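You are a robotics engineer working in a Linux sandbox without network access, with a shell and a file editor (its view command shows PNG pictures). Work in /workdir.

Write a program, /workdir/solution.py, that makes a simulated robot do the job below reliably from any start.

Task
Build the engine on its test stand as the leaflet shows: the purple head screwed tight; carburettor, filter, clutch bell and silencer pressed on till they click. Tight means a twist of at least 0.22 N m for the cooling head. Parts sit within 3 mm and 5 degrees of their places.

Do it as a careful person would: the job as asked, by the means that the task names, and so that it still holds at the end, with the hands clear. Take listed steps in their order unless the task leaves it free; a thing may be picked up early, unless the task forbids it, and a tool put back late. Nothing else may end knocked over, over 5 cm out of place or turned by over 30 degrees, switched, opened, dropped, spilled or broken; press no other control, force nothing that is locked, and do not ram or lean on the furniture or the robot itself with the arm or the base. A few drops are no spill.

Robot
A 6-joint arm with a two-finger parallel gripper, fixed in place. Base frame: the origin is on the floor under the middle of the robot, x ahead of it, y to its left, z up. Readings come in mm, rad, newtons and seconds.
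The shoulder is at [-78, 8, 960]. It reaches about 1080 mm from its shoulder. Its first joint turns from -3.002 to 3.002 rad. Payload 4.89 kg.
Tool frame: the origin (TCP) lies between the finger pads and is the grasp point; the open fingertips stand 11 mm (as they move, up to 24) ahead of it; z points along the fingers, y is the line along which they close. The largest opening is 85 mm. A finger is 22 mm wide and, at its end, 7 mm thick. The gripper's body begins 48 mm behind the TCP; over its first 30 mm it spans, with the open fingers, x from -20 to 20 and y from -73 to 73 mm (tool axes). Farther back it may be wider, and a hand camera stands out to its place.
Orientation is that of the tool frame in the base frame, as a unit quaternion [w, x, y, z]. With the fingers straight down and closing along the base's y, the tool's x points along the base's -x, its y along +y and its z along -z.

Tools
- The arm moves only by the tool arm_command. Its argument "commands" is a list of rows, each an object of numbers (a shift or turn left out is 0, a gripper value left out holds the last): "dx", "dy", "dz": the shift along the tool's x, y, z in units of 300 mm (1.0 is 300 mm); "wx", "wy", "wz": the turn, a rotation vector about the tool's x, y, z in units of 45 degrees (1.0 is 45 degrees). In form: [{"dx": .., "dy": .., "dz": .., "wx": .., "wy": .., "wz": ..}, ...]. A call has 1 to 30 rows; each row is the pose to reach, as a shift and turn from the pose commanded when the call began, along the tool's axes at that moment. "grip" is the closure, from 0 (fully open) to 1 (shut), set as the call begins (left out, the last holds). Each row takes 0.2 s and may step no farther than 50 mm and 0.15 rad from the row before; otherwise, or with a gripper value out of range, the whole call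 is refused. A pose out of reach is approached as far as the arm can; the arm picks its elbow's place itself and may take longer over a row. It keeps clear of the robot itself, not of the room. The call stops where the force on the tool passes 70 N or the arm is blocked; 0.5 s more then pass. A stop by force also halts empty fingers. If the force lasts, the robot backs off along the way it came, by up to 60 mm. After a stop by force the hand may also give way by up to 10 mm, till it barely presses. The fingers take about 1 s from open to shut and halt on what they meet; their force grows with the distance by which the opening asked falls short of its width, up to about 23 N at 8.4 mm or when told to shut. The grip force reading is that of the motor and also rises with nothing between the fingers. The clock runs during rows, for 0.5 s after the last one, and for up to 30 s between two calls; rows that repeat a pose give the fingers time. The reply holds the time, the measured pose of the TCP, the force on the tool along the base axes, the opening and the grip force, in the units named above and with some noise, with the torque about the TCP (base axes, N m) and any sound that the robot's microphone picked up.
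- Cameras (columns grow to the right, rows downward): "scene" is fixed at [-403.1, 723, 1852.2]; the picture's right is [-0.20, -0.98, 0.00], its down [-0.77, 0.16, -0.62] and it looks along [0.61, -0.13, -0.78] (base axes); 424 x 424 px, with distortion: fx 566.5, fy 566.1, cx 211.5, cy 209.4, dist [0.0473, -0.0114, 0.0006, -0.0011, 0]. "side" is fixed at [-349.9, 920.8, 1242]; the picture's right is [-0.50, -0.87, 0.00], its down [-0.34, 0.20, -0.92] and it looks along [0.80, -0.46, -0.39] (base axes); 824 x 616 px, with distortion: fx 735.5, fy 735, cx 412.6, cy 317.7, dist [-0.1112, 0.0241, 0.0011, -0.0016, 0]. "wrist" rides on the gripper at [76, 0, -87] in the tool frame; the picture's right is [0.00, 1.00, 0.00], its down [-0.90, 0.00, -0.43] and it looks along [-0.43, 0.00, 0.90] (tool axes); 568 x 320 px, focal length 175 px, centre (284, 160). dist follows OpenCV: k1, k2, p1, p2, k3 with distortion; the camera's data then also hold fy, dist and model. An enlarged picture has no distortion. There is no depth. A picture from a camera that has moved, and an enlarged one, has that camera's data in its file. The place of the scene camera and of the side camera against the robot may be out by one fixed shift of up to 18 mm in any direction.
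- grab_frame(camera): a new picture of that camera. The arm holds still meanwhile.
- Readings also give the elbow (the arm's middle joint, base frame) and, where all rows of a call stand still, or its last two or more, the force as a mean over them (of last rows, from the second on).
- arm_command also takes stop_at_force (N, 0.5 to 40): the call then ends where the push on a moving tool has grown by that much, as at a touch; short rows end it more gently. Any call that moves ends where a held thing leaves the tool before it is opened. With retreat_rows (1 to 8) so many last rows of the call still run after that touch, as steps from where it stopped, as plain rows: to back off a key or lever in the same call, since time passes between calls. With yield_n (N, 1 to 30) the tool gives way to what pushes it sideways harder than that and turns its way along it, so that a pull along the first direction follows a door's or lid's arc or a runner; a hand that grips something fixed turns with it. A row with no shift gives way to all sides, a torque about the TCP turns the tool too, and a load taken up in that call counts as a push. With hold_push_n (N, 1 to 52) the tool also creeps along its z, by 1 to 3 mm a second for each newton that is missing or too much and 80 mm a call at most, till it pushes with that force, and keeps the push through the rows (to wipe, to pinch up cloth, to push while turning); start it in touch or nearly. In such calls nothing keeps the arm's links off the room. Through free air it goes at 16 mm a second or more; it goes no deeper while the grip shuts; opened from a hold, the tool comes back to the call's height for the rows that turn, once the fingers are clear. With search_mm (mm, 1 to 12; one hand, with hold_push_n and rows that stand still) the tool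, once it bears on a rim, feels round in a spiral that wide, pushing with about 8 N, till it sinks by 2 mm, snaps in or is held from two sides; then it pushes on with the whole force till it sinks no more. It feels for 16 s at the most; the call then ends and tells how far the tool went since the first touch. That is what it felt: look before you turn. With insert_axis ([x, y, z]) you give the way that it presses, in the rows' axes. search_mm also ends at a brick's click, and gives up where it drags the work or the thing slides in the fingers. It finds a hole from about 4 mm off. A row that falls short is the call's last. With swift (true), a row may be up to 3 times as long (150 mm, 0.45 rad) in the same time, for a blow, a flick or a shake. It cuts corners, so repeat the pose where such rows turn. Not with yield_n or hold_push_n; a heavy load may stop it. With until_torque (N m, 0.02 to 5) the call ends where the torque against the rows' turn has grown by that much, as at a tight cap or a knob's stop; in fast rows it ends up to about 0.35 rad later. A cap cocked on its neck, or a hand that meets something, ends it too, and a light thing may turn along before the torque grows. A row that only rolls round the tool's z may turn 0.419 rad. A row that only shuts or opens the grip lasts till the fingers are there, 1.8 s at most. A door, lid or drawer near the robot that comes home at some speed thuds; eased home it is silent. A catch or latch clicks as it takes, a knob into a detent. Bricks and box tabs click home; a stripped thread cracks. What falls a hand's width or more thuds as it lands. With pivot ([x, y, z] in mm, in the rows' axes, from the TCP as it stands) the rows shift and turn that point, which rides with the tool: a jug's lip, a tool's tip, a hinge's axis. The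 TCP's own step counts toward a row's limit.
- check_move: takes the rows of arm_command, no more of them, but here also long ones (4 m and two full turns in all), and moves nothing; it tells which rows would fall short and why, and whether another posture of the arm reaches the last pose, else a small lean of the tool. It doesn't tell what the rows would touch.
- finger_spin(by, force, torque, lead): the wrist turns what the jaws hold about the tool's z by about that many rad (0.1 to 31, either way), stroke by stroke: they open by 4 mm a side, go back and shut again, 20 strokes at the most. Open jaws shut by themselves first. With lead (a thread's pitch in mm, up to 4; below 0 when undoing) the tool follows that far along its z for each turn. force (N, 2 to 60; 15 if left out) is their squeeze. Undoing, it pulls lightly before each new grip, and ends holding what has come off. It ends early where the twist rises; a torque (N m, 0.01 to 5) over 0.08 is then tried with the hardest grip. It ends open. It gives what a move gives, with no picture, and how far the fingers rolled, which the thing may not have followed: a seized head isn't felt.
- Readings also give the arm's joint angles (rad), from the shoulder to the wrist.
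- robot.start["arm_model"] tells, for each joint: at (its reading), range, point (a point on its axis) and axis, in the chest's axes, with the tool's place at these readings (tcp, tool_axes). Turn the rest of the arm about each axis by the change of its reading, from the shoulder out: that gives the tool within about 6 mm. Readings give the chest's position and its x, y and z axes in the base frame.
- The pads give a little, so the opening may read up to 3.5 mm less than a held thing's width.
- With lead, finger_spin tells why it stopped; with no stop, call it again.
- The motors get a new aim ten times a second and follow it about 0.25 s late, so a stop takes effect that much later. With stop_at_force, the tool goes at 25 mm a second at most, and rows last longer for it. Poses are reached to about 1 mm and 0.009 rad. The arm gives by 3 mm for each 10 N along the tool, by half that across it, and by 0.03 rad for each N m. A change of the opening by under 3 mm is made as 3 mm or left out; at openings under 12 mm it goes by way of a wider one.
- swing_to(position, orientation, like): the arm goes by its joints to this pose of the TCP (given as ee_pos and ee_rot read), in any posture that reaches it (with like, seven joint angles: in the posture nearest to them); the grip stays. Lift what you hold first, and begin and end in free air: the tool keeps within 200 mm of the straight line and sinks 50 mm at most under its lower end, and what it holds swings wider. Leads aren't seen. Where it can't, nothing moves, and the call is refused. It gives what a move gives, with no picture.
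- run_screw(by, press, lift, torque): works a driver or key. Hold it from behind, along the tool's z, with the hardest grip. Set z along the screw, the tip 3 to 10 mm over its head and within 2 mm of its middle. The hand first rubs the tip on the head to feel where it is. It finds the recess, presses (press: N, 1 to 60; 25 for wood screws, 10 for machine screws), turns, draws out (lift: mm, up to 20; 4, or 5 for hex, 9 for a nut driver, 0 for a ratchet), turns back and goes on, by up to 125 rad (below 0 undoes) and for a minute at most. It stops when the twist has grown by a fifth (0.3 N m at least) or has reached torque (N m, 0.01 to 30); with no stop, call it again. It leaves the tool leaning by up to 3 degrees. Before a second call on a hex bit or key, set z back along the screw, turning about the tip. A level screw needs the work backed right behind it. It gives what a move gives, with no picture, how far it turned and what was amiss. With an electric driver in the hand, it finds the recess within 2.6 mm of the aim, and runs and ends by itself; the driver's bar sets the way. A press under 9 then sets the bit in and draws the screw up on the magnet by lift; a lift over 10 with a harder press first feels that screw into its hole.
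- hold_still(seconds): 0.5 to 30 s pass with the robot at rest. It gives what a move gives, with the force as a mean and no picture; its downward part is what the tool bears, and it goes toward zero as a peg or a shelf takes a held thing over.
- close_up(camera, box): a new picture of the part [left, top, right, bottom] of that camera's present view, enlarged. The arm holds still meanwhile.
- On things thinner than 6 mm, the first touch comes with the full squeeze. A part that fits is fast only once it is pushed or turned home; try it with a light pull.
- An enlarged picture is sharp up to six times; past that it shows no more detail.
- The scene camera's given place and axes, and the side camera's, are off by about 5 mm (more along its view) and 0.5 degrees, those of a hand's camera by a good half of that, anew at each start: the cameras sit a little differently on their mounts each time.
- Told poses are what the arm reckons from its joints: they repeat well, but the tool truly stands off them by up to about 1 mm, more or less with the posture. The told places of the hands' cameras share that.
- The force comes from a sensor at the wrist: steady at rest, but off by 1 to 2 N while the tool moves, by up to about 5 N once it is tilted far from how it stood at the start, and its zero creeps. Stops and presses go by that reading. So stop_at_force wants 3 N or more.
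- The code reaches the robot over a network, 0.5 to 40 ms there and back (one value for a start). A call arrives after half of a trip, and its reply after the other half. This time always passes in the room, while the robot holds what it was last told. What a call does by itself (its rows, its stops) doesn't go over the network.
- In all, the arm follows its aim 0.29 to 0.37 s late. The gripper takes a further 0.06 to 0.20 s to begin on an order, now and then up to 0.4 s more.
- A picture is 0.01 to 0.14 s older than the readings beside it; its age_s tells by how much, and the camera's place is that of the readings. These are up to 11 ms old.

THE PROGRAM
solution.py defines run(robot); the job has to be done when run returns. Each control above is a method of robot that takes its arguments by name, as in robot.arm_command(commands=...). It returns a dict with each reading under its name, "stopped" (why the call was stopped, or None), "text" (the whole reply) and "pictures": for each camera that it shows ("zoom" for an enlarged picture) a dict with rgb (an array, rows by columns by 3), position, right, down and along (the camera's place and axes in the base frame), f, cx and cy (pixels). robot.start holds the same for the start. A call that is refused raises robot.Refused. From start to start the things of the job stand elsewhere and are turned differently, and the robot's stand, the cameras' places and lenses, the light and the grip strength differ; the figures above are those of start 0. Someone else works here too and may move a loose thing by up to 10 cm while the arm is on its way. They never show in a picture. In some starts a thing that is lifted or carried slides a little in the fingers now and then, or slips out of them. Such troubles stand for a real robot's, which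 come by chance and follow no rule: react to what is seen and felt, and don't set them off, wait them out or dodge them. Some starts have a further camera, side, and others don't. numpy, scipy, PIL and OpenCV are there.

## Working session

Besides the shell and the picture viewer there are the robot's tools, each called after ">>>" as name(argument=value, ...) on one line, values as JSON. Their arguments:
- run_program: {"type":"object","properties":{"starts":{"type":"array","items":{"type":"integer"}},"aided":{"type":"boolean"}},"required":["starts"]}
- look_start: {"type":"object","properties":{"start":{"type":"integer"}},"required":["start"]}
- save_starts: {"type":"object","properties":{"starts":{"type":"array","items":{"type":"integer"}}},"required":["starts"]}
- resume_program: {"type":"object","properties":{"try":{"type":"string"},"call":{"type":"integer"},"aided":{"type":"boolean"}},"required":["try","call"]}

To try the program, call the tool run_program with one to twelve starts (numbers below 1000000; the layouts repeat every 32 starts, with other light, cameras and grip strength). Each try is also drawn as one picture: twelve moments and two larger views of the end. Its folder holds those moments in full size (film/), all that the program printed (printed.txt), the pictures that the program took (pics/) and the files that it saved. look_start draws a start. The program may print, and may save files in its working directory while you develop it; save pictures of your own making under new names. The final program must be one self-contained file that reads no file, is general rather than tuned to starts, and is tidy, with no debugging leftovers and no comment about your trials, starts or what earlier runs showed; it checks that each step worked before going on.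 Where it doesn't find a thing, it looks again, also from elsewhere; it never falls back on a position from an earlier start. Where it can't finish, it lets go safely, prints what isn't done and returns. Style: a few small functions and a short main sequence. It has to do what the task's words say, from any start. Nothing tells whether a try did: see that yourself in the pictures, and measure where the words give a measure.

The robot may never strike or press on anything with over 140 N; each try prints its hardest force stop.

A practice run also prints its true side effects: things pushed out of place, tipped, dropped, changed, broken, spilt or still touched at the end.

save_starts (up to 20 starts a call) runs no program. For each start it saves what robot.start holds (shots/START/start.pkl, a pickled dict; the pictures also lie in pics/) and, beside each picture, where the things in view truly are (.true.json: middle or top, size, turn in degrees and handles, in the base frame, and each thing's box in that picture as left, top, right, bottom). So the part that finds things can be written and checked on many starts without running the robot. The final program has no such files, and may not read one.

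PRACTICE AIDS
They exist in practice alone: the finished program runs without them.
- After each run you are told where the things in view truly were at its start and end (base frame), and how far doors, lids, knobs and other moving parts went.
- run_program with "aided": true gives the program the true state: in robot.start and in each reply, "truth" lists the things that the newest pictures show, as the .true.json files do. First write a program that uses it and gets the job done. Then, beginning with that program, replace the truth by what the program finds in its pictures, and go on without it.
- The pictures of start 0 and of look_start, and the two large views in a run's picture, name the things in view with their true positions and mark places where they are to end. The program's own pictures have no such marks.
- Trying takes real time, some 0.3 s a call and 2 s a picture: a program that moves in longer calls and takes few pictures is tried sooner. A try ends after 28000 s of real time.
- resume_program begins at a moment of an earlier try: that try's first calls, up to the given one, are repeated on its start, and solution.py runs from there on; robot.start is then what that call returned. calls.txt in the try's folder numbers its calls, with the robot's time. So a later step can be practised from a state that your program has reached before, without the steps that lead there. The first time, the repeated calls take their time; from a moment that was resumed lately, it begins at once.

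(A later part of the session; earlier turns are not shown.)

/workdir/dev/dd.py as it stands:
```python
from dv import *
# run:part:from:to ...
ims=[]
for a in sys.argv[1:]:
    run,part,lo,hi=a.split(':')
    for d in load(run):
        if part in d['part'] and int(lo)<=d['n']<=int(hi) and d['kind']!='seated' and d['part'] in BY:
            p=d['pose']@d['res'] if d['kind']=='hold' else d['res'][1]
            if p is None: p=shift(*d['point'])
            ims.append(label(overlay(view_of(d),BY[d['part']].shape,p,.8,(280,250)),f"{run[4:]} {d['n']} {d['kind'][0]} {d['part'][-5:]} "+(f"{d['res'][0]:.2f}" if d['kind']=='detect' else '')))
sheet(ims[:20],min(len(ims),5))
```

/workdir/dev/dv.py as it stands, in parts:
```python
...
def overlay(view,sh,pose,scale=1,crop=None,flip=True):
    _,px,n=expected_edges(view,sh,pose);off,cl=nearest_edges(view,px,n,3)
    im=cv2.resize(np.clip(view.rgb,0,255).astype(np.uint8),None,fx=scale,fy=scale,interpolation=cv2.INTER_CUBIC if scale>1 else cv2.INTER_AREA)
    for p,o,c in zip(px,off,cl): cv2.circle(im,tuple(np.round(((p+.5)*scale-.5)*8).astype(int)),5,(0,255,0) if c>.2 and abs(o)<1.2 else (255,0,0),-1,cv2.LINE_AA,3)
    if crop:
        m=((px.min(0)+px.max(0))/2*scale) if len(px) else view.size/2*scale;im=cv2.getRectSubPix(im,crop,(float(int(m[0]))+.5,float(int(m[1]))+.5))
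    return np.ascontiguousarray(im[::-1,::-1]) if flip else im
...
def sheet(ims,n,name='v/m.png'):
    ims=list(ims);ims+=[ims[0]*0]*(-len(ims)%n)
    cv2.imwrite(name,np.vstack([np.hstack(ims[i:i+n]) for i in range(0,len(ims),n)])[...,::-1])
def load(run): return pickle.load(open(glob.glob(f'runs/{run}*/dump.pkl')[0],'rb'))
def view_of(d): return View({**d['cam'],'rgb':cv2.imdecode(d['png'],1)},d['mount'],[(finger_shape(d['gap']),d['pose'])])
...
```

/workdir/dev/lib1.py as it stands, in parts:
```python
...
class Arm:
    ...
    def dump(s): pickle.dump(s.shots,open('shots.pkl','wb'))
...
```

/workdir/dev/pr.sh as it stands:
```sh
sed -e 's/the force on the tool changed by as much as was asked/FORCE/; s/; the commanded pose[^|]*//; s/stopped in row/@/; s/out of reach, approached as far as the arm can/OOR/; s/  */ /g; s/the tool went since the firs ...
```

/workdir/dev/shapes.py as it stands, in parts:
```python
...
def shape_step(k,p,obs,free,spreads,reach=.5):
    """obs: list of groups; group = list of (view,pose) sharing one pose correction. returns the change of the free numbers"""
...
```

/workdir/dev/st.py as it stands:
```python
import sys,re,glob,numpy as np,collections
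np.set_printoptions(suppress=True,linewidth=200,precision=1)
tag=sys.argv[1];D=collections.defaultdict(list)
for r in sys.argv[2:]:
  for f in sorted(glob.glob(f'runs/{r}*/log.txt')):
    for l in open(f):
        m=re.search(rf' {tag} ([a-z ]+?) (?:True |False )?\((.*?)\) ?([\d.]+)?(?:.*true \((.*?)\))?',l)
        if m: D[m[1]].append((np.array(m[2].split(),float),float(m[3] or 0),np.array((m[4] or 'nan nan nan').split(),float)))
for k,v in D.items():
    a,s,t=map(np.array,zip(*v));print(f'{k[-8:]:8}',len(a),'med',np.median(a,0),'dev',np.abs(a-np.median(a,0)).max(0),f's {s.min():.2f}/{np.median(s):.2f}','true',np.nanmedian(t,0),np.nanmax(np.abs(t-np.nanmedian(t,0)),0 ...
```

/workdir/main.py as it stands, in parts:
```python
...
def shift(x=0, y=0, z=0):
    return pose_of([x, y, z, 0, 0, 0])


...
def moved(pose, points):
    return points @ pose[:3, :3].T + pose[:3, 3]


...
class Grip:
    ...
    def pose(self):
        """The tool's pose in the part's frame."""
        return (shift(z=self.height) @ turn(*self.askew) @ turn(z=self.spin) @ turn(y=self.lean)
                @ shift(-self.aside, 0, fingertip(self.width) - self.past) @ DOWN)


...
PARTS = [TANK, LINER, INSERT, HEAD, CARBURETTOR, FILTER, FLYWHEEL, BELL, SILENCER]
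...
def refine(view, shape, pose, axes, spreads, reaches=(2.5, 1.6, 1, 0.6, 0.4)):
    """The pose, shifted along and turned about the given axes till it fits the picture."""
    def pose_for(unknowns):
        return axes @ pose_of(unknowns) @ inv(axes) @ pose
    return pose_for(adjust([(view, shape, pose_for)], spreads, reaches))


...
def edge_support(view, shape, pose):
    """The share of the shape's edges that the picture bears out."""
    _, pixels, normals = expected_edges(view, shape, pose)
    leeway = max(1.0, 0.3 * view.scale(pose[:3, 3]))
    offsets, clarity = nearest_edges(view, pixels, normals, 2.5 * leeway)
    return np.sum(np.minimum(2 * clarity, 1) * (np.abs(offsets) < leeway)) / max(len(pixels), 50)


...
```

```bash
cd /workdir; for s in 10 11; do grep -n -m1 -B32 "does not go home" runs/013_start$s/log.txt | grep -v "   \. " | sh dev/pr.sh | cut -c1-260; echo; done; grep -h -E "IN cooling|fin " runs/013_start[34]/log.txt runs/012*/log.txt | sh dev/pr.sh | cut -c1-250 | head -12; grep -h CAL runs/013*/log.txt
```

```text
179-[169|365] HOLD cooling head (-0.1 0.2 0.3 -0.1 -0.0 0.0) 0.75 gap 50.8 true (-1.4 0.4 1.5)
180-[170|365] sight (-0.2 0.3 -0.1) 0.77
182-[172|372] ! arm 15 {'stop_at_force': 5} (562.9 689.8 887.6) F (-1.6 -2.7 -1.1) g 50.4 37.3 @ 13: FORCE
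183-[172|372] adv (-0.7 -0.4 6.4 -0.3 0.2 0.1)
184-[173|373] ! arm 4 {'hold_push_n': 7} (562.9 689.8 887.6) F (-2.5 -3.4 5.7) g 50.4 37.0 
185-[174|377] ! arm 4 {'hold_push_n': 7, 'search_mm': 3} (562.8 689.6 887.6) F (0.0 0.6 0.3) g 50.4 36.6 went: [-0.1, -0.2, 0.0]|@ 4: it sank and bears again, or is held from two sides
186-[174|377] IN cooling head False (-0.4 -0.2 6.4 -0.0 -0.4 -0.0)
188-[176|380] HOLD cooling head (0.5 0.1 0.2 0.0 0.8 0.0) 0.74 gap 50.4 true (-0.0 0.1 1.7)
189-[177|380] sight (-0.0 0.1 0.1) 0.78
192-[180|388] ! arm 14 {'stop_at_force': 5} (562.9 689.9 887.5) F (-0.4 -0.2 0.5) g 50.4 36.6 @ 11: FORCE
193-[180|388] adv (-0.4 -0.0 6.1 -0.1 -0.2 -0.0)
194-[181|389] ! arm 4 {'hold_push_n': 7} (563.0 690.0 887.5) F (-2.8 -3.6 6.0) g 50.4 36.8 
195-[182|393] ! arm 4 {'hold_push_n': 7, 'search_mm': 3} (562.8 689.8 887.5) F (0.2 1.2 0.0) g 50.4 36.6 went: [-0.1, -0.2, 0.0]|@ 4: it sank and bears again, or is held from two sides
196-[182|393] IN cooling head False (-0.1 0.0 6.1 -0.1 -0.7 -0.0)
198-[184|396] HOLD cooling head (0.7 0.1 0.4 0.1 1.1 0.0) 0.74 gap 50.4 true (-0.5 0.2 1.7)
199-[185|396] sight (-0.0 -0.1 -0.0) 0.78
202-[188|403] ! arm 14 {'stop_at_force': 5} (563.3 690.2 887.8) F (0.0 0.4 1.3) g 50.4 36.5 @ 12: FORCE
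203-[188|403] adv (-0.6 0.4 6.1 0.1 0.0 -0.0)
204-[189|405] ! arm 4 {'hold_push_n': 7} (563.3 690.3 887.7) F (-4.5 -1.8 6.4) g 50.4 35.9 
205-[190|409] ! arm 4 {'hold_push_n': 7, 'search_mm': 3} (563.2 690.1 887.7) F (0.8 1.0 1.8) g 50.4 36.8 went: [-0.1, -0.1, 0.0]|@ 4: it sank and bears again, or is held from two sides
206-[190|409] IN cooling head False (-0.5 0.3 6.0 -0.0 -0.3 -0.0)
208:[191|411] SAY The cooling head: it does not go home.

242-[221|584] HOLD0 cooling head (1.0 -0.4 0.5 0.1 -0.1 -0.0) 0.82 gap 50.4 true (-0.6 0.0 1.8)
243-[221|584] PICK cooling head gap 50.4 post (166 -1) fit spin 0 lean 0 roll 0
247-[225|589] HOLD cooling head (-0.1 0.2 -0.0 -0.0 0.0 0.0) 0.78 gap 50.4 true (-0.8 -0.1 1.2)
248-[226|589] sight (-0.1 0.2 0.0) 0.80
250-[228|595] ! arm 14 {'stop_at_force': 5} (597.3 653.7 886.9) F (0.9 0.0 0.5) g 50.4 43.8 @ 11: FORCE
251-[228|595] adv (-0.4 0.1 6.1 0.0 0.1 0.0)
252-[229|597] ! arm 4 {'hold_push_n': 7} (597.3 653.7 886.9) F (0.0 -0.6 7.2) g 50.4 43.6 
253-[230|600] ! arm 4 {'hold_push_n': 7, 'search_mm': 3} (597.2 653.7 886.9) F (0.8 0.5 0.1) g 50.4 43.6 went: [0.0, 0.0, 0.0]|@ 4: it sank and bears again, or is held from two sides
254-[230|600] IN cooling head False (-0.3 0.1 6.1 -0.0 -0.1 0.0)
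256-[232|603] HOLD cooling head (0.6 0.1 -0.1 -0.1 -0.4 0.0) 0.70 gap 50.4 true (-0.1 0.4 1.9)
257-[233|603] sight (-0.0 0.2 0.0) 0.80
259-[235|609] ! arm 15 {'stop_at_force': 5} (597.4 653.7 886.8) F (0.1 -0.2 0.0) g 50.4 44.1 @ 12: FORCE
260-[235|609] adv (-0.3 -0.1 6.0 -0.1 0.0 0.0)
261-[236|611] ! arm 4 {'hold_push_n': 7} (597.3 653.7 886.8) F (-0.7 -0.5 6.9) g 50.4 44.3 
262-[237|615] ! arm 4 {'hold_push_n': 7, 'search_mm': 3} (597.3 653.6 886.8) F (0.4 1.1 0.0) g 50.4 43.9 went: [-0.1, -0.1, 0.0]|@ 4: it sank and bears again, or is held from two sides
263-[237|615] IN cooling head False (-0.2 -0.1 6.0 -0.1 -0.3 -0.1)
265-[239|617] HOLD cooling head (0.2 -0.1 0.2 -0.1 -0.2 -0.0) 0.70 gap 50.4 true (-1.0 -0.0 2.1)
266-[240|617] sight (0.1 -0.1 -0.1) 0.80
268-[242|624] ! arm 14 {'stop_at_force': 5} (597.2 653.8 886.8) F (-0.1 -0.4 -0.1) g 50.4 44.0 @ 11: FORCE
269-[242|624] adv (-0.3 0.4 6.2 -0.1 -0.2 0.0)
270-[243|625] ! arm 4 {'hold_push_n': 7} (597.2 653.7 886.8) F (-0.5 -0.5 6.8) g 50.4 44.0 
271-[244|629] ! arm 4 {'hold_push_n': 7, 'search_mm': 3} (597.1 653.7 886.8) F (0.1 0.3 -0.1) g 50.4 43.6 went: [-0.1, -0.1, 0.0]|@ 4: it sank and bears again, or is held from two sides
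272-[244|629] IN cooling head False (-0.2 0.5 6.2 -0.1 -0.5 -0.4)
274:[245|631] SAY The cooling head: it does not go home.

[106|219] IN cooling head True (-0.3 -0.0 4.4 -0.1 0.0 -0.1)
[107|288] ! fin 0 {'by': 25, 'force': 30, 'torque': 0.35, 'lead': 1.2} (526.6 583.0 883.8) F (0.1 -0.3 -0.3) g 74.8 0.0 fingers rolled: 18.5|strokes: 7
[108|337] ! fin 0 {'by': 25, 'force': 30, 'torque': 0.35, 'lead': 1.2} (526.1 582.9 883.8) F (0.3 -0.2 -0.2) g 74.8 0.0 fingers rolled: 6.685|strokes: 5|stopped: the twist at the wrist rose to the torque asked for
[156|299] IN cooling head True (-0.5 -0.7 4.3 0.0 0.3 0.1)
[157|367] ! fin 0 {'by': 25, 'force': 30, 'torque': 0.35, 'lead': 1.2} (935.1 140.2 881.7) F (-0.4 -0.3 -0.4) g 65.1 0.1 fingers rolled: 18.326|strokes: 7
[158|416] ! fin 0 {'by': 25, 'force': 30, 'torque': 0.35, 'lead': 1.2} (935.1 140.2 881.3) F (-0.4 -0.2 -0.6) g 64.9 0.0 fingers rolled: 7.103|strokes: 5|stopped: the twist at the wrist rose to the torque asked for
[177|416] IN cooling head True (-0.2 -0.1 4.1 -0.0 -0.1 0.0)
[178|484] ! fin 0 {'by': 25, 'force': 30, 'torque': 0.35, 'lead': 1.2} (490.5 760.6 882.1) F (0.2 0.2 0.4) g 65.6 0.0 fingers rolled: 18.151|strokes: 7
[179|534] ! fin 0 {'by': 25, 'force': 30, 'torque': 0.35, 'lead': 1.2} (490.4 760.3 881.8) F (-0.1 0.6 -0.2) g 66.0 0.0 fingers rolled: 7.138|strokes: 5|stopped: the twist at the wrist rose to the torque asked for
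[130|294] IN cooling head True (-0.2 -1.0 4.4 -0.4 0.0 0.1)
[131|362] ! fin 0 {'by': 25, 'force': 30, 'torque': 0.35, 'lead': 1.2} (597.3 583.6 883.3) F (0.3 -0.5 -0.6) g 65.2 0.1 fingers rolled: 18.5|strokes: 7
[132|410] ! fin 0 {'by': 25, 'force': 30, 'torque': 0.35, 'lead': 1.2} (597.3 583.9 883.2) F (-0.2 -0.8 -0.1) g 66.0 0.1 fingers rolled: 7.278|strokes: 5|stopped: the twist at the wrist rose to the torque asked for
[15|35] CAL (0.90 -1.99 -3.22 0.01 0.15 -0.04) (562.7 689.5 739.8 -0.0 -0.0 45.0) rough off (2.5 -3.1 0.2 0.0 -0.0 -0.2) (0.86 0.85 0.92 0.86 0.79 0.85)
[16|50] CAL (-3.38 1.76 1.53 -0.08 -0.05 -0.33) (597.6 653.7 739.7 -0.0 0.0 45.0) rough off (-2.3 4.2 0.3 0.0 -0.0 -0.4) (0.84 0.86 0.92 0.86 0.77 0.77)
[15|33] CAL (-3.55 -2.01 5.00 -0.01 0.01 -0.12) (526.7 583.0 739.5 -0.0 0.0 45.1) rough off (1.3 5.0 0.5 0.0 -0.0 -0.0) (0.86 0.86 0.91 0.88 0.80 0.81)
[16|34] CAL (-0.26 -0.41 -0.28 -0.01 -0.21 -0.15) (935.0 140.5 739.4 0.0 0.0 0.1) rough off (0.2 2.3 0.6 -0.0 -0.0 -0.1) (0.85 0.87 0.94 0.82 0.81 0.80)
```

```bash
cd /workdir && grep -h -E "detect[0-9]+ " runs/013*/log.txt | grep -v "detect1 " | sh dev/pr.sh | cut -c1-130 | head -70; python3 dev/st.py HOLD0 013;  python3 dev/st.py SEATED 013
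```

```text
[71|171] detect3 cylinder liner 0.65 (344.3 597.1 755.1) ax (0.00 0.00 1.00) yaw 90.0 true (-0.3 -0.1 -0.1)
[127|282] detect3 glow plug insert 0.68 (344.4 597.8 750.3) ax (0.00 0.00 1.00) yaw 90.0 true (-1.4 -0.8 0.7)
[162|345] detect3 cooling head 0.56 (322.7 618.3 764.1) ax (0.00 -0.00 1.00) yaw 89.9 true (-0.7 -0.3 -0.1)
[162|345] detect9 cooling head 0.87 (322.3 617.3 765.9) ax (0.00 0.01 1.00) yaw 90.0 true (-0.3 0.7 -1.9)
[202|435] detect3 cooling head 0.52 (364.7 576.2 764.1) ax (0.00 -0.00 1.00) yaw 89.9 true (-0.7 -0.2 -0.1)
[202|435] detect9 cooling head 0.80 (364.1 575.0 766.2) ax (0.00 0.00 1.00) yaw 90.0 true (-0.1 1.0 -2.2)
[243|527] detect3 cooling head 0.44 (300.4 640.1 764.1) ax (0.00 0.00 1.00) yaw 89.9 true (-0.4 -0.1 -0.1)
[243|527] detect9 cooling head 0.88 (300.1 639.0 766.3) ax (0.00 0.01 1.00) yaw 90.0 true (-0.1 1.0 -2.3)
[285|623] detect3 cooling head 0.52 (322.0 660.1 764.1) ax (0.00 -0.00 1.00) yaw 89.9 true (-1.0 -0.1 -0.1)
[285|623] detect9 cooling head 0.89 (321.5 659.2 766.0) ax (0.00 0.01 1.00) yaw 90.0 true (-0.5 0.8 -2.0)
[313|666] detect3 cooling head 0.29 (596.0 744.9 765.3) ax (-0.85 0.53 -0.00) yaw 57.8 true (-34.0 -55.9 95.7)
[313|666] detect9 cooling head 0.67 (560.6 686.6 865.5) ax (-0.00 0.00 1.00) yaw 90.0 true (1.4 2.4 -4.5)
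[316|712] detect3 cooling head 0.28 (585.6 737.0 765.3) ax (0.89 -0.46 -0.00) yaw -117.7 true (-23.6 -48.0 95.7)
[316|712] detect9 cooling head 0.60 (561.8 688.2 863.3) ax (-0.00 -0.00 1.00) yaw 90.0 true (0.2 0.8 -2.3)
[334|745] detect3 cooling head 0.29 (591.8 737.0 765.3) ax (-0.85 0.53 -0.00) yaw 57.7 true (-29.8 -48.0 95.7)
[334|745] detect9 cooling head 0.67 (560.7 686.9 865.3) ax (-0.00 0.00 1.00) yaw 90.0 true (1.3 2.1 -4.3)
[337|788] detect3 cooling head 0.28 (593.4 729.4 765.3) ax (-0.82 0.58 -0.00) yaw 54.6 true (-31.4 -40.4 95.7)
[337|788] detect9 cooling head 0.64 (562.3 687.8 863.2) ax (0.00 0.00 1.00) yaw 90.0 true (-0.3 1.2 -2.2)
[356|822] detect3 cooling head 0.28 (591.0 737.0 765.3) ax (-0.85 0.53 -0.00) yaw 58.2 true (-29.0 -48.0 95.7)
[356|822] detect9 cooling head 0.68 (560.6 686.7 865.5) ax (-0.01 -0.01 1.00) yaw 90.0 true (1.4 2.3 -4.5)
[359|871] detect3 cooling head 0.19 (606.4 720.3 765.3) ax (-0.51 0.86 -0.00) yaw 31.0 true (-44.4 -31.3 95.7)
[359|871] detect9 cooling head 0.63 (561.5 689.1 863.0) ax (0.01 0.00 1.00) yaw 90.0 true (0.5 -0.1 -2.0)
[51|164] detect4 fuel tank 0.59 (378.7 563.0 761.7) ax (-0.00 0.00 1.00) yaw -3.8 true (0.3 0.0 0.3)
[51|164] detect36 fuel tank 0.65 (378.9 563.0 761.2) ax (-0.01 -0.00 1.00) yaw 176.2 true (0.1 -0.0 0.8)
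[118|294] detect9 glow plug insert 0.22 (513.4 543.9 750.9) ax (0.70 0.70 0.15) yaw -45.1 true (24.6 23.1 1.1)
[130|326] detect3 glow plug insert 0.45 (538.8 566.3 750.2) ax (0.00 0.00 1.00) yaw 90.0 true (-0.8 0.7 1.8)
[130|326] detect9 glow plug insert 0.56 (535.7 567.9 756.5) ax (-0.17 -0.13 0.98) yaw 90.6 true (2.3 -0.9 -4.5)
[143|366] detect3 glow plug insert 0.36 (537.9 566.9 748.2) ax (0.50 0.47 -0.73) yaw -46.6 true (0.1 0.1 3.8)
[143|366] detect9 glow plug insert 0.54 (539.0 567.8 750.4) ax (-0.13 -0.13 0.98) yaw 90.5 true (-1.0 -0.8 1.6)
[148|388] detect3 glow plug insert 0.54 (539.4 568.6 750.2) ax (-0.00 -0.00 1.00) yaw 90.0 true (-1.4 -1.6 1.8)
[148|388] detect9 glow plug insert 0.67 (538.7 567.7 750.6) ax (-0.13 -0.14 0.98) yaw 90.5 true (-0.7 -0.7 1.4)
[161|427] detect3 glow plug insert 0.69 (379.2 560.9 750.2) ax (-0.00 -0.00 1.00) yaw 90.0 true (-1.2 0.1 0.8)
[194|489] detect3 cooling head 0.50 (378.9 604.2 764.0) ax (0.00 0.00 1.00) yaw 89.9 true (0.1 0.8 -0.0)
[194|489] detect9 cooling head 0.86 (378.7 603.5 765.8) ax (-0.00 0.01 1.00) yaw 90.0 true (0.3 1.5 -1.8)
[204|514] detect3 cooling head 0.59 (479.9 628.3 764.0) ax (0.00 0.00 1.00) yaw 89.9 true (0.1 0.7 -0.0)
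[204|514] detect9 cooling head 0.88 (479.9 626.5 769.0) ax (0.00 0.01 1.00) yaw -54.0 true (0.1 2.5 -5.0)
[212|514] detect3 cooling head 0.56 (479.9 628.3 764.0) ax (0.00 0.00 1.00) yaw 89.9 true (0.1 0.7 -0.0)
[212|514] detect9 cooling head 0.88 (479.9 626.6 768.8) ax (0.00 0.01 1.00) yaw -0.0 true (0.1 2.4 -4.8)
[218|565] detect3 cooling head 0.44 (480.1 628.7 764.0) ax (0.00 -0.00 1.00) yaw 89.9 true (-0.1 0.3 -0.0)
[218|565] detect9 cooling head 0.78 (479.6 627.7 765.8) ax (0.01 0.01 1.00) yaw 90.0 true (0.4 1.3 -1.8)
[256|655] detect3 cooling head 0.49 (378.2 561.9 764.0) ax (0.00 0.00 1.00) yaw 90.0 true (-0.2 0.1 -0.0)
[256|655] detect9 cooling head 0.82 (378.0 560.8 766.0) ax (-0.00 0.01 1.00) yaw 90.0 true (-0.0 1.2 -2.0)
[298|748] detect3 cooling head 0.48 (356.5 583.9 764.0) ax (0.00 -0.00 1.00) yaw 89.9 true (-0.5 1.1 -0.0)
[298|748] detect9 cooling head 0.85 (356.1 582.9 765.9) ax (-0.00 0.01 1.00) yaw 90.0 true (-0.1 2.1 -1.9)
[338|835] detect3 cooling head 0.60 (358.3 626.6 764.0) ax (-0.00 -0.00 1.00) yaw 89.9 true (-0.3 0.4 -0.0)
[346|835] detect3 cooling head 0.55 (358.2 626.7 764.0) ax (0.00 -0.00 1.00) yaw 89.9 true (-0.2 0.3 -0.0)
[346|835] detect9 cooling head 0.86 (359.8 624.7 769.0) ax (-0.01 0.00 1.00) yaw 90.0 true (-1.8 2.3 -5.0)
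[351|871] detect3 cooling head 0.43 (357.9 626.3 764.0) ax (0.00 -0.00 1.00) yaw 89.9 true (0.1 0.7 -0.0)
[351|871] detect9 cooling head 0.88 (357.5 625.4 766.0) ax (-0.00 0.01 1.00) yaw 90.0 true (0.5 1.6 -2.0)
[392|965] detect3 cooling head 0.52 (633.5 391.8 764.0) ax (0.00 0.00 1.00) yaw 89.9 true (0.5 0.2 -0.0)
[392|965] detect9 cooling head 0.79 (632.9 391.4 765.7) ax (0.01 0.00 1.00) yaw 90.0 true (1.1 0.6 -1.7)
[401|992] detect3 cooling head 0.42 (577.5 505.5 764.0) ax (-0.00 -0.00 1.00) yaw 90.0 true (3.5 0.5 -0.0)
[401|992] detect9 cooling head 0.51 (580.6 505.8 749.5) ax (0.00 -0.00 1.00) yaw 90.0 true (0.4 0.2 14.5)
[409|992] detect3 cooling head 0.45 (577.5 505.4 764.0) ax (-0.00 -0.00 1.00) yaw 90.0 true (3.5 0.6 -0.0)
[409|992] detect9 cooling head 0.50 (585.5 507.3 755.6) ax (-0.23 -0.07 0.97) yaw 143.3 true (-4.5 -1.3 8.4)
[410|992] detect3 cooling head 0.47 (577.5 505.4 764.0) ax (-0.00 -0.00 1.00) yaw 90.0 true (3.5 0.6 -0.0)
[410|992] detect9 cooling head 0.50 (581.2 505.8 746.5) ax (0.00 0.00 1.00) yaw 90.0 true (-0.2 0.2 17.5)
[415|1076] detect3 cooling head 0.39 (581.2 505.8 764.0) ax (0.00 0.00 -1.00) yaw 90.0 true (-0.2 0.2 -0.0)
[415|1076] detect9 cooling head 0.57 (580.5 504.9 767.3) ax (0.01 0.01 -1.00) yaw 90.0 true (0.5 1.1 -3.3)
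[420|1109] detect3 cooling head 0.35 (581.4 505.6 764.0) ax (-0.00 0.00 -1.00) yaw 90.0 true (-0.4 0.4 -0.0)
[420|1109] detect9 cooling head 0.57 (580.2 504.6 765.2) ax (0.01 0.02 -1.00) yaw 90.0 true (0.8 1.4 -1.2)
[433|1160] detect3 cooling head 0.55 (400.7 580.4 765.2) ax (-0.10 -1.00 0.00) yaw 174.5 true (-0.7 -0.4 0.8)
[433|1160] detect9 cooling head 0.79 (400.0 578.4 767.4) ax (-0.07 -1.00 0.02) yaw 175.7 true (0.0 1.6 -1.4)
[446|1201] detect3 cooling head 0.48 (378.1 558.1 764.0) ax (0.00 0.00 1.00) yaw 89.9 true (-0.1 0.9 -0.0)
[446|1201] detect9 cooling head 0.78 (377.6 557.6 765.9) ax (0.00 0.00 1.00) yaw 90.0 true (0.4 1.4 -1.9)
[77|180] detect3 cylinder liner 0.67 (746.3 -69.2 754.7) ax (0.00 -0.00 1.00) yaw 90.0 true (-0.3 -0.8 0.3)
[205|503] detect3 air filter 0.64 (746.3 -70.0 757.1) ax (0.00 -0.00 1.00) yaw 89.9 true (-0.3 0.0 0.9)
[216|520] detect3 air filter 0.79 (746.7 -69.7 757.1) ax (0.00 0.00 1.00) yaw 90.0 true (-0.7 -0.3 0.9)
[225|551] detect3 air filter 0.64 (746.0 -69.3 757.1) ax (0.00 -0.00 1.00) yaw 90.0 true (-0.0 -0.7 0.9)
uel tank 4 med [-0.2  0.1  0.6  0.   0.2 -0.2] dev [0.3 0.2 0.2 0.  0.1 0.2] s 0.70/0.71 true [-0.3  0.3 -0.4] [0.3 0.8 0.2]
er liner 4 med [ 0.6 -0.1 -0.6  0.1  0.7  0. ] dev [0.4 0.3 0.6 0.2 0.1 0. ] s 0.69/0.73 true [ 0.3 -0.2 -1.1] [0.2 0.3 0.2]
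g insert 5 med [-0.4 -0.2  0.4  0.  -0.4  0. ] dev [2.9 0.4 0.8 0.1 9.8 0. ] s 0.70/0.73 true [ 1.3 -0.1 -0.8] [0.5 0.7 0.3]
ing head 16 med [ 0.5 -0.2  0.3  0.  -0.7  0. ] dev [0.9 0.4 1.9 0.2 1.1 0. ] s 0.69/0.76 true [-0.9  0.1  1.9] [1.  0.5 2.2]
burettor 2 med [ 0.6 -0.  -0.2  0.  -1.6  0. ] dev [0.3 0.2 0.2 0.1 0.2 0.1] s 0.71/0.72 true [-0.4 -0.1 -0.9] [0.2 0.1 0.1]
r filter 3 med [ 0.2  0.4 -0.5 -0.1 -1.1  0. ] dev [0.2 0.5 0.3 0.1 3.7 0. ] s 0.64/0.64 true [ 0.3  0.2 -0.9] [0.4 0.4 0.1]
flywheel 2 med [ 0.1  0.  -0.5  0.   0.2  0. ] dev [0.2 0.2 0.1 0.  0.2 0. ] s 0.85/0.85 true [-0.7  0.2 -0.7] [0.4 0.2 0.1]
tch bell 2 med [ 0.4  0.  -0.5  0.  -0.9 -0.1] dev [0.2 0.1 0.  0.  0.1 0. ] s 0.89/0.90 true [-0.6 -0.4 -0.6] [0.3 0.2 0.2]
silencer 2 med [ 0.2  0.1 -0.6  0.   0.1 -0.1] dev [0.1 0.  0.1 0.  0.1 0.2] s 0.72/0.72 true [-0.2  0.2 -0.9] [0.5 0.1 0.1]
uel tank 4 med [-0.1 -0.1 -0.7  0.3 -0.2 -0.2] dev [0.1 0.1 0.1 0.1 0.  0.1] s 0.63/0.71 true [-0.6 -0.1  0.4] [0.5 0.2 0.2]
er liner 4 med [-0.1 -0.1  1.2  0.1 -0.7  0. ] dev [0.1 0.1 1.1 0.1 0.7 0. ] s 0.86/0.93 true [-0.1  0.2  0.5] [0.6 0.8 0.2]
g insert 4 med [ 0.1 -0.1  0.8  0.1  0.2  0. ] dev [0.1 0.2 0.6 0.2 0.2 0. ] s 0.66/0.73 true [-0.3  0.6  0.3] [1.1 1.1 0.2]
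ing head 2 med [ 0.  -0.1  0.6  0.2 -0.3  0. ] dev [0.  0.1 0.1 0.2 0.  0. ] s 0.61/0.61 true [ 0.1 -0.3  0.5] [0.1 0.2 0. ]
burettor 2 med [-0.1 -0.1  0.1  0.2 -0.3  0.3] dev [0.  0.  0.  0.1 0.  0.1] s 0.73/0.75 true [-0.2  0.1  1.1] [0.3 0.2 0.1]
r filter 2 med [-0.1 -0.1  0.5  0.1 -0.1  0. ] dev [0.1 0.1 0.  0.1 0.2 0. ] s 0.67/0.71 true [-0.2  0.1  0.6] [0.3 0.2 0.1]
flywheel 2 med [ 0.1 -0.1  0.6  0.1  0.1  0. ] dev [0.1 0.1 0.1 0.1 0.  0. ] s 0.83/0.83 true [0.6 0.1 0.1] [0.1 0.1 0.4]
tch bell 2 med [0.2 0.  0.7 0.1 0.3 0. ] dev [0.  0.  0.  0.1 0.  0. ] s 0.94/0.95 true [0.6 0.1 0.7] [0.1 0.1 0.3]
silencer 2 med [ 0.1  0.  -0.4  0.   0.2  0. ] dev [0.  0.  0.5 0.  0.1 0. ] s 0.75/0.79 true [ 0.8  0.2 -0.6] [0.1 0.2 0.3]
```

```bash
cd /workdir && awk -F'[[|]' '$2>=274 && $2<=301' runs/013_start10/log.txt | grep -v "detect1 " | sh dev/pr.sh | cut -c1-200 | head -40
```

```text
[274|599] . arm 8 (562.8 689.5 914.5) F (0.0 0.6 -0.8) g 50.4 35.6 
[274|599] SAY The cooling head: it does not go home.
[275|600] . arm 1 (562.7 689.3 925.3) F (0.1 0.6 -0.6) g 50.4 35.5 
[276|602] . arm 7 (321.5 660.9 926.1) F (-0.1 0.5 -0.3) g 50.4 35.8 
[277|608] . arm 5 {'stop_at_force': 10} (322.1 661.3 808.9) F (0.0 0.3 -0.6) g 50.4 35.3 
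[278|612] ! arm 30 {'stop_at_force': 4} (321.4 660.8 791.4) F (0.2 0.4 0.9) g 50.4 35.8 @ 15: FORCE
[279|613] . arm 1 {'grip': 0.22941176470588232} (321.4 660.8 791.4) F (0.2 0.5 0.8) g 65.5 0.1 
[280|614] . arm 5 (321.4 660.8 836.0) F (-0.1 0.0 0.5) g 65.5 0.0 
[281|616] . arm 1 {'grip': 0.22941176470588232} (321.5 660.8 835.9) F (0.1 -0.1 0.4) g 65.5 0.2 
[282|617] . arm 3 (322.2 660.1 930.5) F (-0.2 0.5 0.7) g 65.5 0.0 
[283|618] . arm 4 (321.7 659.2 930.1) F (0.0 -0.1 0.8) g 65.5 0.0 
[284|623] . arm 5 {'stop_at_force': 10} (321.9 659.7 836.1) F (-0.1 0.5 0.5) g 65.5 0.1 
[285|623] detect3 cooling head 0.52 (322.0 660.1 764.1) ax (0.00 -0.00 1.00) yaw 89.9 true (-1.0 -0.1 -0.1)
[285|623] detect9 cooling head 0.89 (321.5 659.2 766.0) ax (0.00 0.01 1.00) yaw 90.0 true (-0.5 0.8 -2.0)
[286|637] . arm 13 {'stop_at_force': 6} (321.7 659.5 789.7) F (-0.5 0.7 0.6) g 65.5 0.0 
[287|639] . arm 1 {'grip': 1.0} (321.6 659.5 789.9) F (-0.5 0.7 0.6) g 50.8 37.7 
[288|639] HOLD0 cooling head (0.7 -0.1 0.2 -0.1 -0.7 -0.0) 0.77 gap 50.8 true (-0.9 -0.0 2.0)
[288|639] PICK cooling head gap 50.8 post (215 3) fit spin 0 lean 0 roll -0
[289|642] . arm 4 (320.9 659.1 925.1) F (0.2 0.2 -0.9) g 50.8 38.0 
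[290|644] . arm 7 (562.3 688.9 924.6) F (-0.1 0.0 -1.0) g 50.8 37.6 
[291|645] . arm 3 (562.6 689.7 913.7) F (0.1 0.2 0.0) g 50.8 37.8 
[292|645] HOLD cooling head (-0.2 -0.2 0.0 -0.1 -0.1 -0.0) 0.77 gap 50.8 true (-1.3 0.6 1.8)
[293|645] sight (-0.2 0.0 -0.2) 0.83
[294|649] . arm 3 (562.7 689.7 905.4) F (0.0 0.1 -0.7) g 50.8 37.8 
[295|652] ! arm 14 {'stop_at_force': 5} (562.5 689.2 887.1) F (-0.2 -0.2 0.4) g 50.4 35.6 @ 11: FORCE
[295|652] adv (-0.2 0.0 6.4 0.1 -0.1 0.1)
[296|654] ! arm 4 {'hold_push_n': 7} (562.5 689.2 887.1) F (-0.9 -0.4 5.8) g 50.4 35.7 
[297|657] ! arm 4 {'hold_push_n': 7, 'search_mm': 3} (562.4 689.1 887.1) F (0.6 1.7 0.9) g 50.4 35.5 went: [-0.1, -0.1, 0.0]|@ 4: it sank and bears again, or is held from two sides
[297|657] IN cooling head False (-0.0 0.1 6.4 0.1 -0.6 0.1)
[298|660] ! arm 8 (562.8 689.6 903.1) F (0.1 0.3 -4.9) g 50.4 35.8 stops so far: 1, the hardest at 70 N|@ 8: the force on the tool passed its limit at 70 N (the readings are from after the stop)
[298|660] SAY The cooling head: the hand did not get where it was sent.
[299|661] ! arm 1 (562.7 689.1 923.5) F (-0.3 0.3 0.6) g 34.7 0.7 stops so far: 1, the hardest at 70 N|@ 1: the held thing left the tool
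[299|661] SAY The cooling head: it slipped out of the fingers.
[300|662] ! arm 1 (562.6 688.9 938.8) F (0.0 0.2 0.0) g 0.0 29.5 stops so far: 1, the hardest at 70 N
[301|664] ! arm 7 (485.5 581.8 1068.2) F (0.3 0.4 0.3) g 0.0 29.7 stops so far: 1, the hardest at 70 N
```

```bash
cd /workdir && export OMP_NUM_THREADS=1; awk -F'[[|]' '$2>=415 && $2<=445' runs/013_start11/log.txt | grep -v "detect" | sh dev/pr.sh | cut -c1-200 | head -40; python3 dev/dd.py 013_start11:head:194:194 013_start11:head:401:401 013_start11:head:420:433 013_start11:insert:148:152
```

```text
[416|1100] . arm 1 {'grip': 0.22941176470588232} (578.4 505.1 833.1) F (-0.3 -0.2 0.0) g 65.9 0.0 
[417|1101] . arm 3 (577.6 505.4 930.3) F (-0.3 -0.1 -0.8) g 65.9 0.1 
[418|1103] . arm 5 (575.4 499.3 930.5) F (0.6 2.5 -1.5) g 65.9 0.0 
[419|1109] . arm 5 {'stop_at_force': 10} (575.3 499.3 814.5) F (1.1 2.0 -1.1) g 65.9 0.1 
[421|1132] . arm 13 {'stop_at_force': 6} (574.9 498.9 767.2) F (0.5 2.3 -1.1) g 65.9 0.0 
[422|1135] . arm 1 {'grip': 1.0} (575.0 498.9 767.4) F (1.0 2.2 -1.0) g 51.2 43.5 
[422|1135] PICK cooling head gap 51.2 post (337 12) other spin 0 lean 145 roll 0
[423|1136] . arm 3 (574.9 499.0 849.7) F (1.0 1.9 -2.8) g 51.2 43.6 
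[424|1140] . arm 13 (400.0 585.1 849.6) F (-2.0 -1.5 -0.7) g 51.2 44.2 
[425|1143] . arm 4 {'stop_at_force': 10} (400.1 584.7 792.6) F (-2.1 -1.7 0.0) g 51.2 43.5 
[426|1146] ! arm 30 {'stop_at_force': 4} (400.2 584.6 775.7) F (-2.5 -1.6 1.3) g 51.2 44.1 @ 15: FORCE
[427|1148] . arm 1 {'grip': 0.22941176470588232} (400.2 584.6 775.7) F (-2.3 -1.1 1.0) g 66.4 0.1 
[428|1149] ! arm 5 (402.1 615.5 797.5) F (-2.4 -1.7 0.8) g 66.4 0.2 OOR: row 3 (row 3: joint 3 at its end (1 is at the shoulder); short by 8.0 mm and 0.0 rad)
[428|1149] SAY The cooling head: the hand did not get where it was sent.
[429|1151] . arm 1 {'grip': 0.22941176470588232} (402.2 614.7 797.7) F (-2.2 -1.8 0.8) g 66.4 0.0 
[430|1152] . arm 4 (388.8 591.5 929.7) F (-2.1 -2.1 0.5) g 66.4 0.1 
[431|1155] . arm 11 (397.9 564.9 929.5) F (0.7 1.5 -1.8) g 66.4 0.0 
[432|1160] . arm 5 {'stop_at_force': 10} (398.3 565.0 825.4) F (1.0 1.5 -1.1) g 66.4 0.1 
[434|1175] . arm 13 {'stop_at_force': 6} (398.5 561.3 779.9) F (0.7 1.8 -1.0) g 66.4 0.0 
[435|1177] . arm 1 {'grip': 1.0} (398.5 561.2 779.6) F (1.0 1.7 -1.2) g 50.4 44.1 
[435|1177] PICK cooling head gap 50.4 post (373 43) other spin 0 lean 60 roll 0
[436|1179] . arm 2 (398.5 561.7 849.8) F (0.7 1.4 -2.6) g 50.4 43.7 
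[437|1182] . arm 12 (379.1 573.1 850.0) F (-2.4 -1.4 -0.3) g 50.4 44.0 
[438|1185] . arm 4 {'stop_at_force': 10} (379.1 572.9 801.7) F (-2.4 -1.5 0.0) g 50.4 43.3 
[439|1188] ! arm 30 {'stop_at_force': 4} (379.0 572.9 784.4) F (-2.2 -1.2 1.7) g 50.4 43.7 @ 15: FORCE
[440|1190] . arm 1 {'grip': 0.22941176470588232} (379.1 572.9 784.3) F (-2.5 -1.3 0.9) g 65.5 0.0 
[441|1191] ! arm 5 (381.1 605.8 803.8) F (-2.3 -1.2 0.4) g 65.5 0.2 OOR: row 3 (row 3: joint 3 at its end (1 is at the shoulder); short by 7.0 mm and 0.0 rad)
[441|1191] SAY The cooling head: the hand did not get where it was sent.
[442|1192] . arm 1 {'grip': 0.22941176470588232} (380.9 605.5 803.8) F (-2.2 -1.4 0.5) g 65.5 0.0 
[443|1193] . arm 4 (368.9 581.9 929.7) F (-2.5 -1.6 0.5) g 65.5 0.1 
[444|1196] . arm 10 (377.1 560.3 930.6) F (0.5 0.3 -0.2) g 65.5 0.0 
[445|1201] . arm 5 {'stop_at_force': 10} (378.1 560.3 835.6) F (0.2 -0.1 -0.1) g 65.5 0.1 
```

View /workdir/v/m.png

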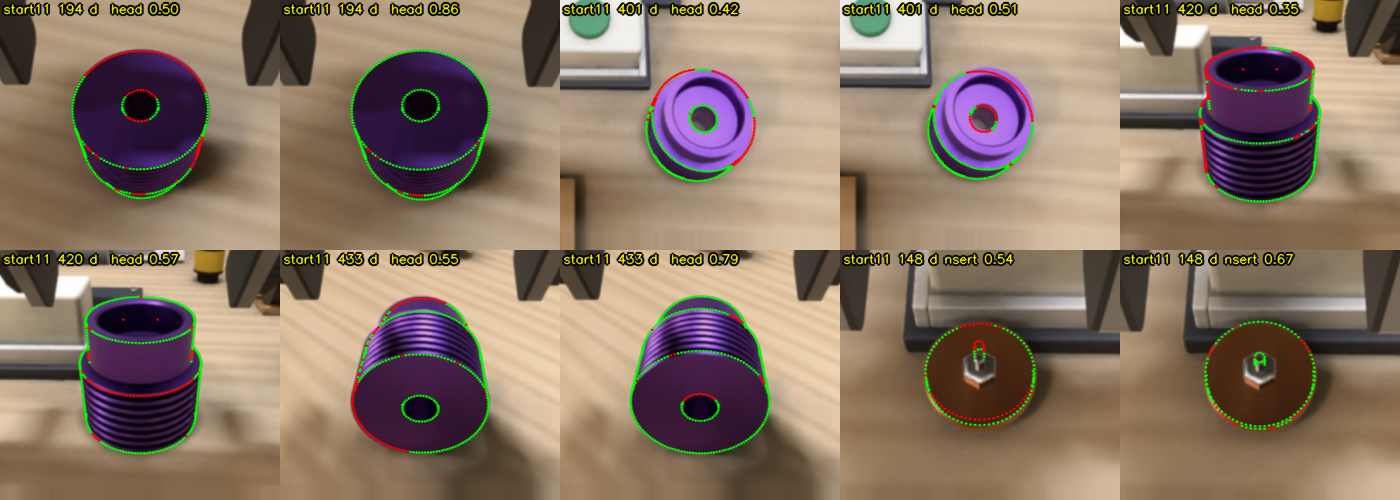

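```bash
cd /workdir && python3 - <<'EOF'
import pickle,numpy as np
S=pickle.load(open('shots/1/start.pkl','rb'))
m=S['arm_model']
for k,v in m.items(): print(k,np.round(v,2).tolist() if not isinstance(v,str) else v)
EOF
sed -n '427,430p;440,443p' runs/013_start11/calls.txt | cut -c1-400; cat dev/reach.py | head -20
```

```text
at [0.01, -0.45, 0.0, 2.08, 1.62, 1.57, 0.01]
range [[-2.97, 2.97], [-1.66, 1.95], [0.0, 0.0], [0.03, 2.86], [-1.15, 4.76], [-2.97, 2.97], [-3.05, 3.05]]
point [[60.0, 0.0, 0.0], [58.8, 138.0, 0.0], [58.8, 138.0, 0.0], [-126.7, 5.4, 381.8], [264.7, 8.7, 361.9], [263.7, 135.7, 361.9], [363.6, 136.5, 261.8]]
axis [[0.0, 0.0, 1.0], [-0.01, 1.0, 0.0], [0.0, 0.0, 0.0], [-0.01, 1.0, 0.0], [0.01, -1.0, 0.0], [-1.0, -0.01, 0.0], [-0.0, -0.0, -1.0]]
427 1147.6 s arm_command
428 1148.9 s arm_command
429 1150.8 s arm_command
430 1152.3 s arm_command
440 1189.5 s arm_command
441 1190.8 s arm_command
442 1191.9 s arm_command
443 1193.4 s arm_command
from dv import *
import json
S=pickle.load(open('shots/1/start.pkl','rb'));M=S['arm_model']
print(M if len(str(M))<2500 else str(M)[:2500]);print(S['chest position'])
rows=[]
for s in range(32):
    T={}
    for f in glob.glob(f'shots/{s}/pics/*.true.json'):
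        j=json.load(open(f));j=j if isinstance(j,list) else j.get('things',j)
        for t in j: T[t['name']]=t
    def c(n): t=T[n];return np.array(t.get('centre',t.get('middle')))
    yaw=45 if abs(wrapped(bearing(c('clutch bell')-c('flywheel'))-45))<20 else 0
    st=c('flywheel')+turn(z=yaw)[:3,:3]@[80,195,0]
    r=sorted([(round(norm(c(p.name)[:2])),p.name.split()[-1][:4]) for p in PARTS if p.name in T])
    rows.append(f"{s}:y{yaw} h{pickle.load(open(f'shots/{s}/start.pkl','rb'))['chest position'][2]:.0f} st{norm(st[:2]):.0f}@{bearing(st)-yaw:.0f} {r[0][0]}..{r[-1][0]}{r[-1][1]}")
print(' | '.join(rows))Traceback (most recent call last):
  File "<stdin>", line 4, in <module>
    return _wrapfunc(a, 'round', decimals=decimals, out=out)
    return _wrapit(obj, method, *args, **kwds)
    result = getattr(arr, method)(*args, **kwds)
numpy._core._exceptions._UFuncOutputCastingError: Cannot cast ufunc 'multiply' output from dtype('float64') to dtype('bool') with casting rule 'same_kind'
```

```bash
cd /workdir && export OMP_NUM_THREADS=1; cat > dev/refit3.py <<'EOF'
# refit numbers of a shape from plain-rest detections: refit3.py name 'p dict' 'shape expr' runs...
from refit import *
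import refit
name,p,expr=sys.argv[1],eval(sys.argv[2]),sys.argv[3]
part=[q for q in PARTS if name in q.name][0]
def shape(k,p): return eval(expr,{**globals(),**p})
refit.shape=shape
obs=[]
for pre in sys.argv[4:]:
  for f in sorted(glob.glob(f'runs/{pre}*/dump.pkl')):
    for d in pickle.load(open(f,'rb')):
        if d['kind']=='detect' and d['part']==part.name and d['res'][0]>.33 and d['rests']<6:
            v=view_of(d)
            if norm(moved(d['res'][1],part.centre)-v.pose[:3,3])<220: obs.append([v,d['res'][1]])
for it in range(5):
    sh=shape(0,p)
    for o in obs: o[1]=refine(o[0],sh,o[1],shift(*o[1][:3,3]),(3,3,0,0,0,5),(1,.6,.4))
    for n,d in zip(list(p),shape_step(0,p,[(v,q,(3,3,.001,.001,.001,3)) for v,q in obs],list(p),None,1.2 if it<2 else .6)): p[n]+=d
print(len(obs),{a:round(float(b),2) for a,b in p.items()},[(round(q[2,2]),round(edge_support(v,shape(0,p),q),2).item()) for v,q in obs])
obs.sort(key=lambda o:o[1][2,2]);sel=[obs[i] for i in sorted({0,1,2,3,len(obs)-1})]
sheet([overlay(v,shape(0,p),q,.9,(280,280)) for v,q in sel],5)
EOF
python3 dev/refit3.py head 'dict(r=21.3,h1=19.2,R=25.8,H=48.6,ri=6.8,rb=17,hb=11)' '[Drum((0,h1+1),r,"purple",rims=(0,),bevel=.5),Drum((h1,H),R,"purple",bevel=.4),Drum((0,H),ri,"purple",rims=(1,),hole=True),Drum((0,hb),rb,"purple",rims=(0,),hole=True)]' 013
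```

```text
18 {'r': 21.93, 'h1': 19.05, 'R': 25.78, 'H': 48.62, 'ri': 6.82, 'rb': 16.92, 'hb': 11.0} [(1, 0.7900000214576721), (1, 0.8799999952316284), (1, 0.8799999952316284), (1, 0.8999999761581421), (1, 0.9200000166893005), (1, 0.800000011920929), (1, 0.9200000166893005), (1, 0.8500000238418579), (1, 0.8999999761581421), (1, 0.8799999952316284), (1, 0.8999999761581421), (1, 0.8899999856948853), (-1, 0.6399999856948853), (-1, 0.699999988079071), (0, 0.7599999904632568), (1, 0.8700000047683716), (1, 0.9100000262260437), (1, 0.9300000071525574)]
```

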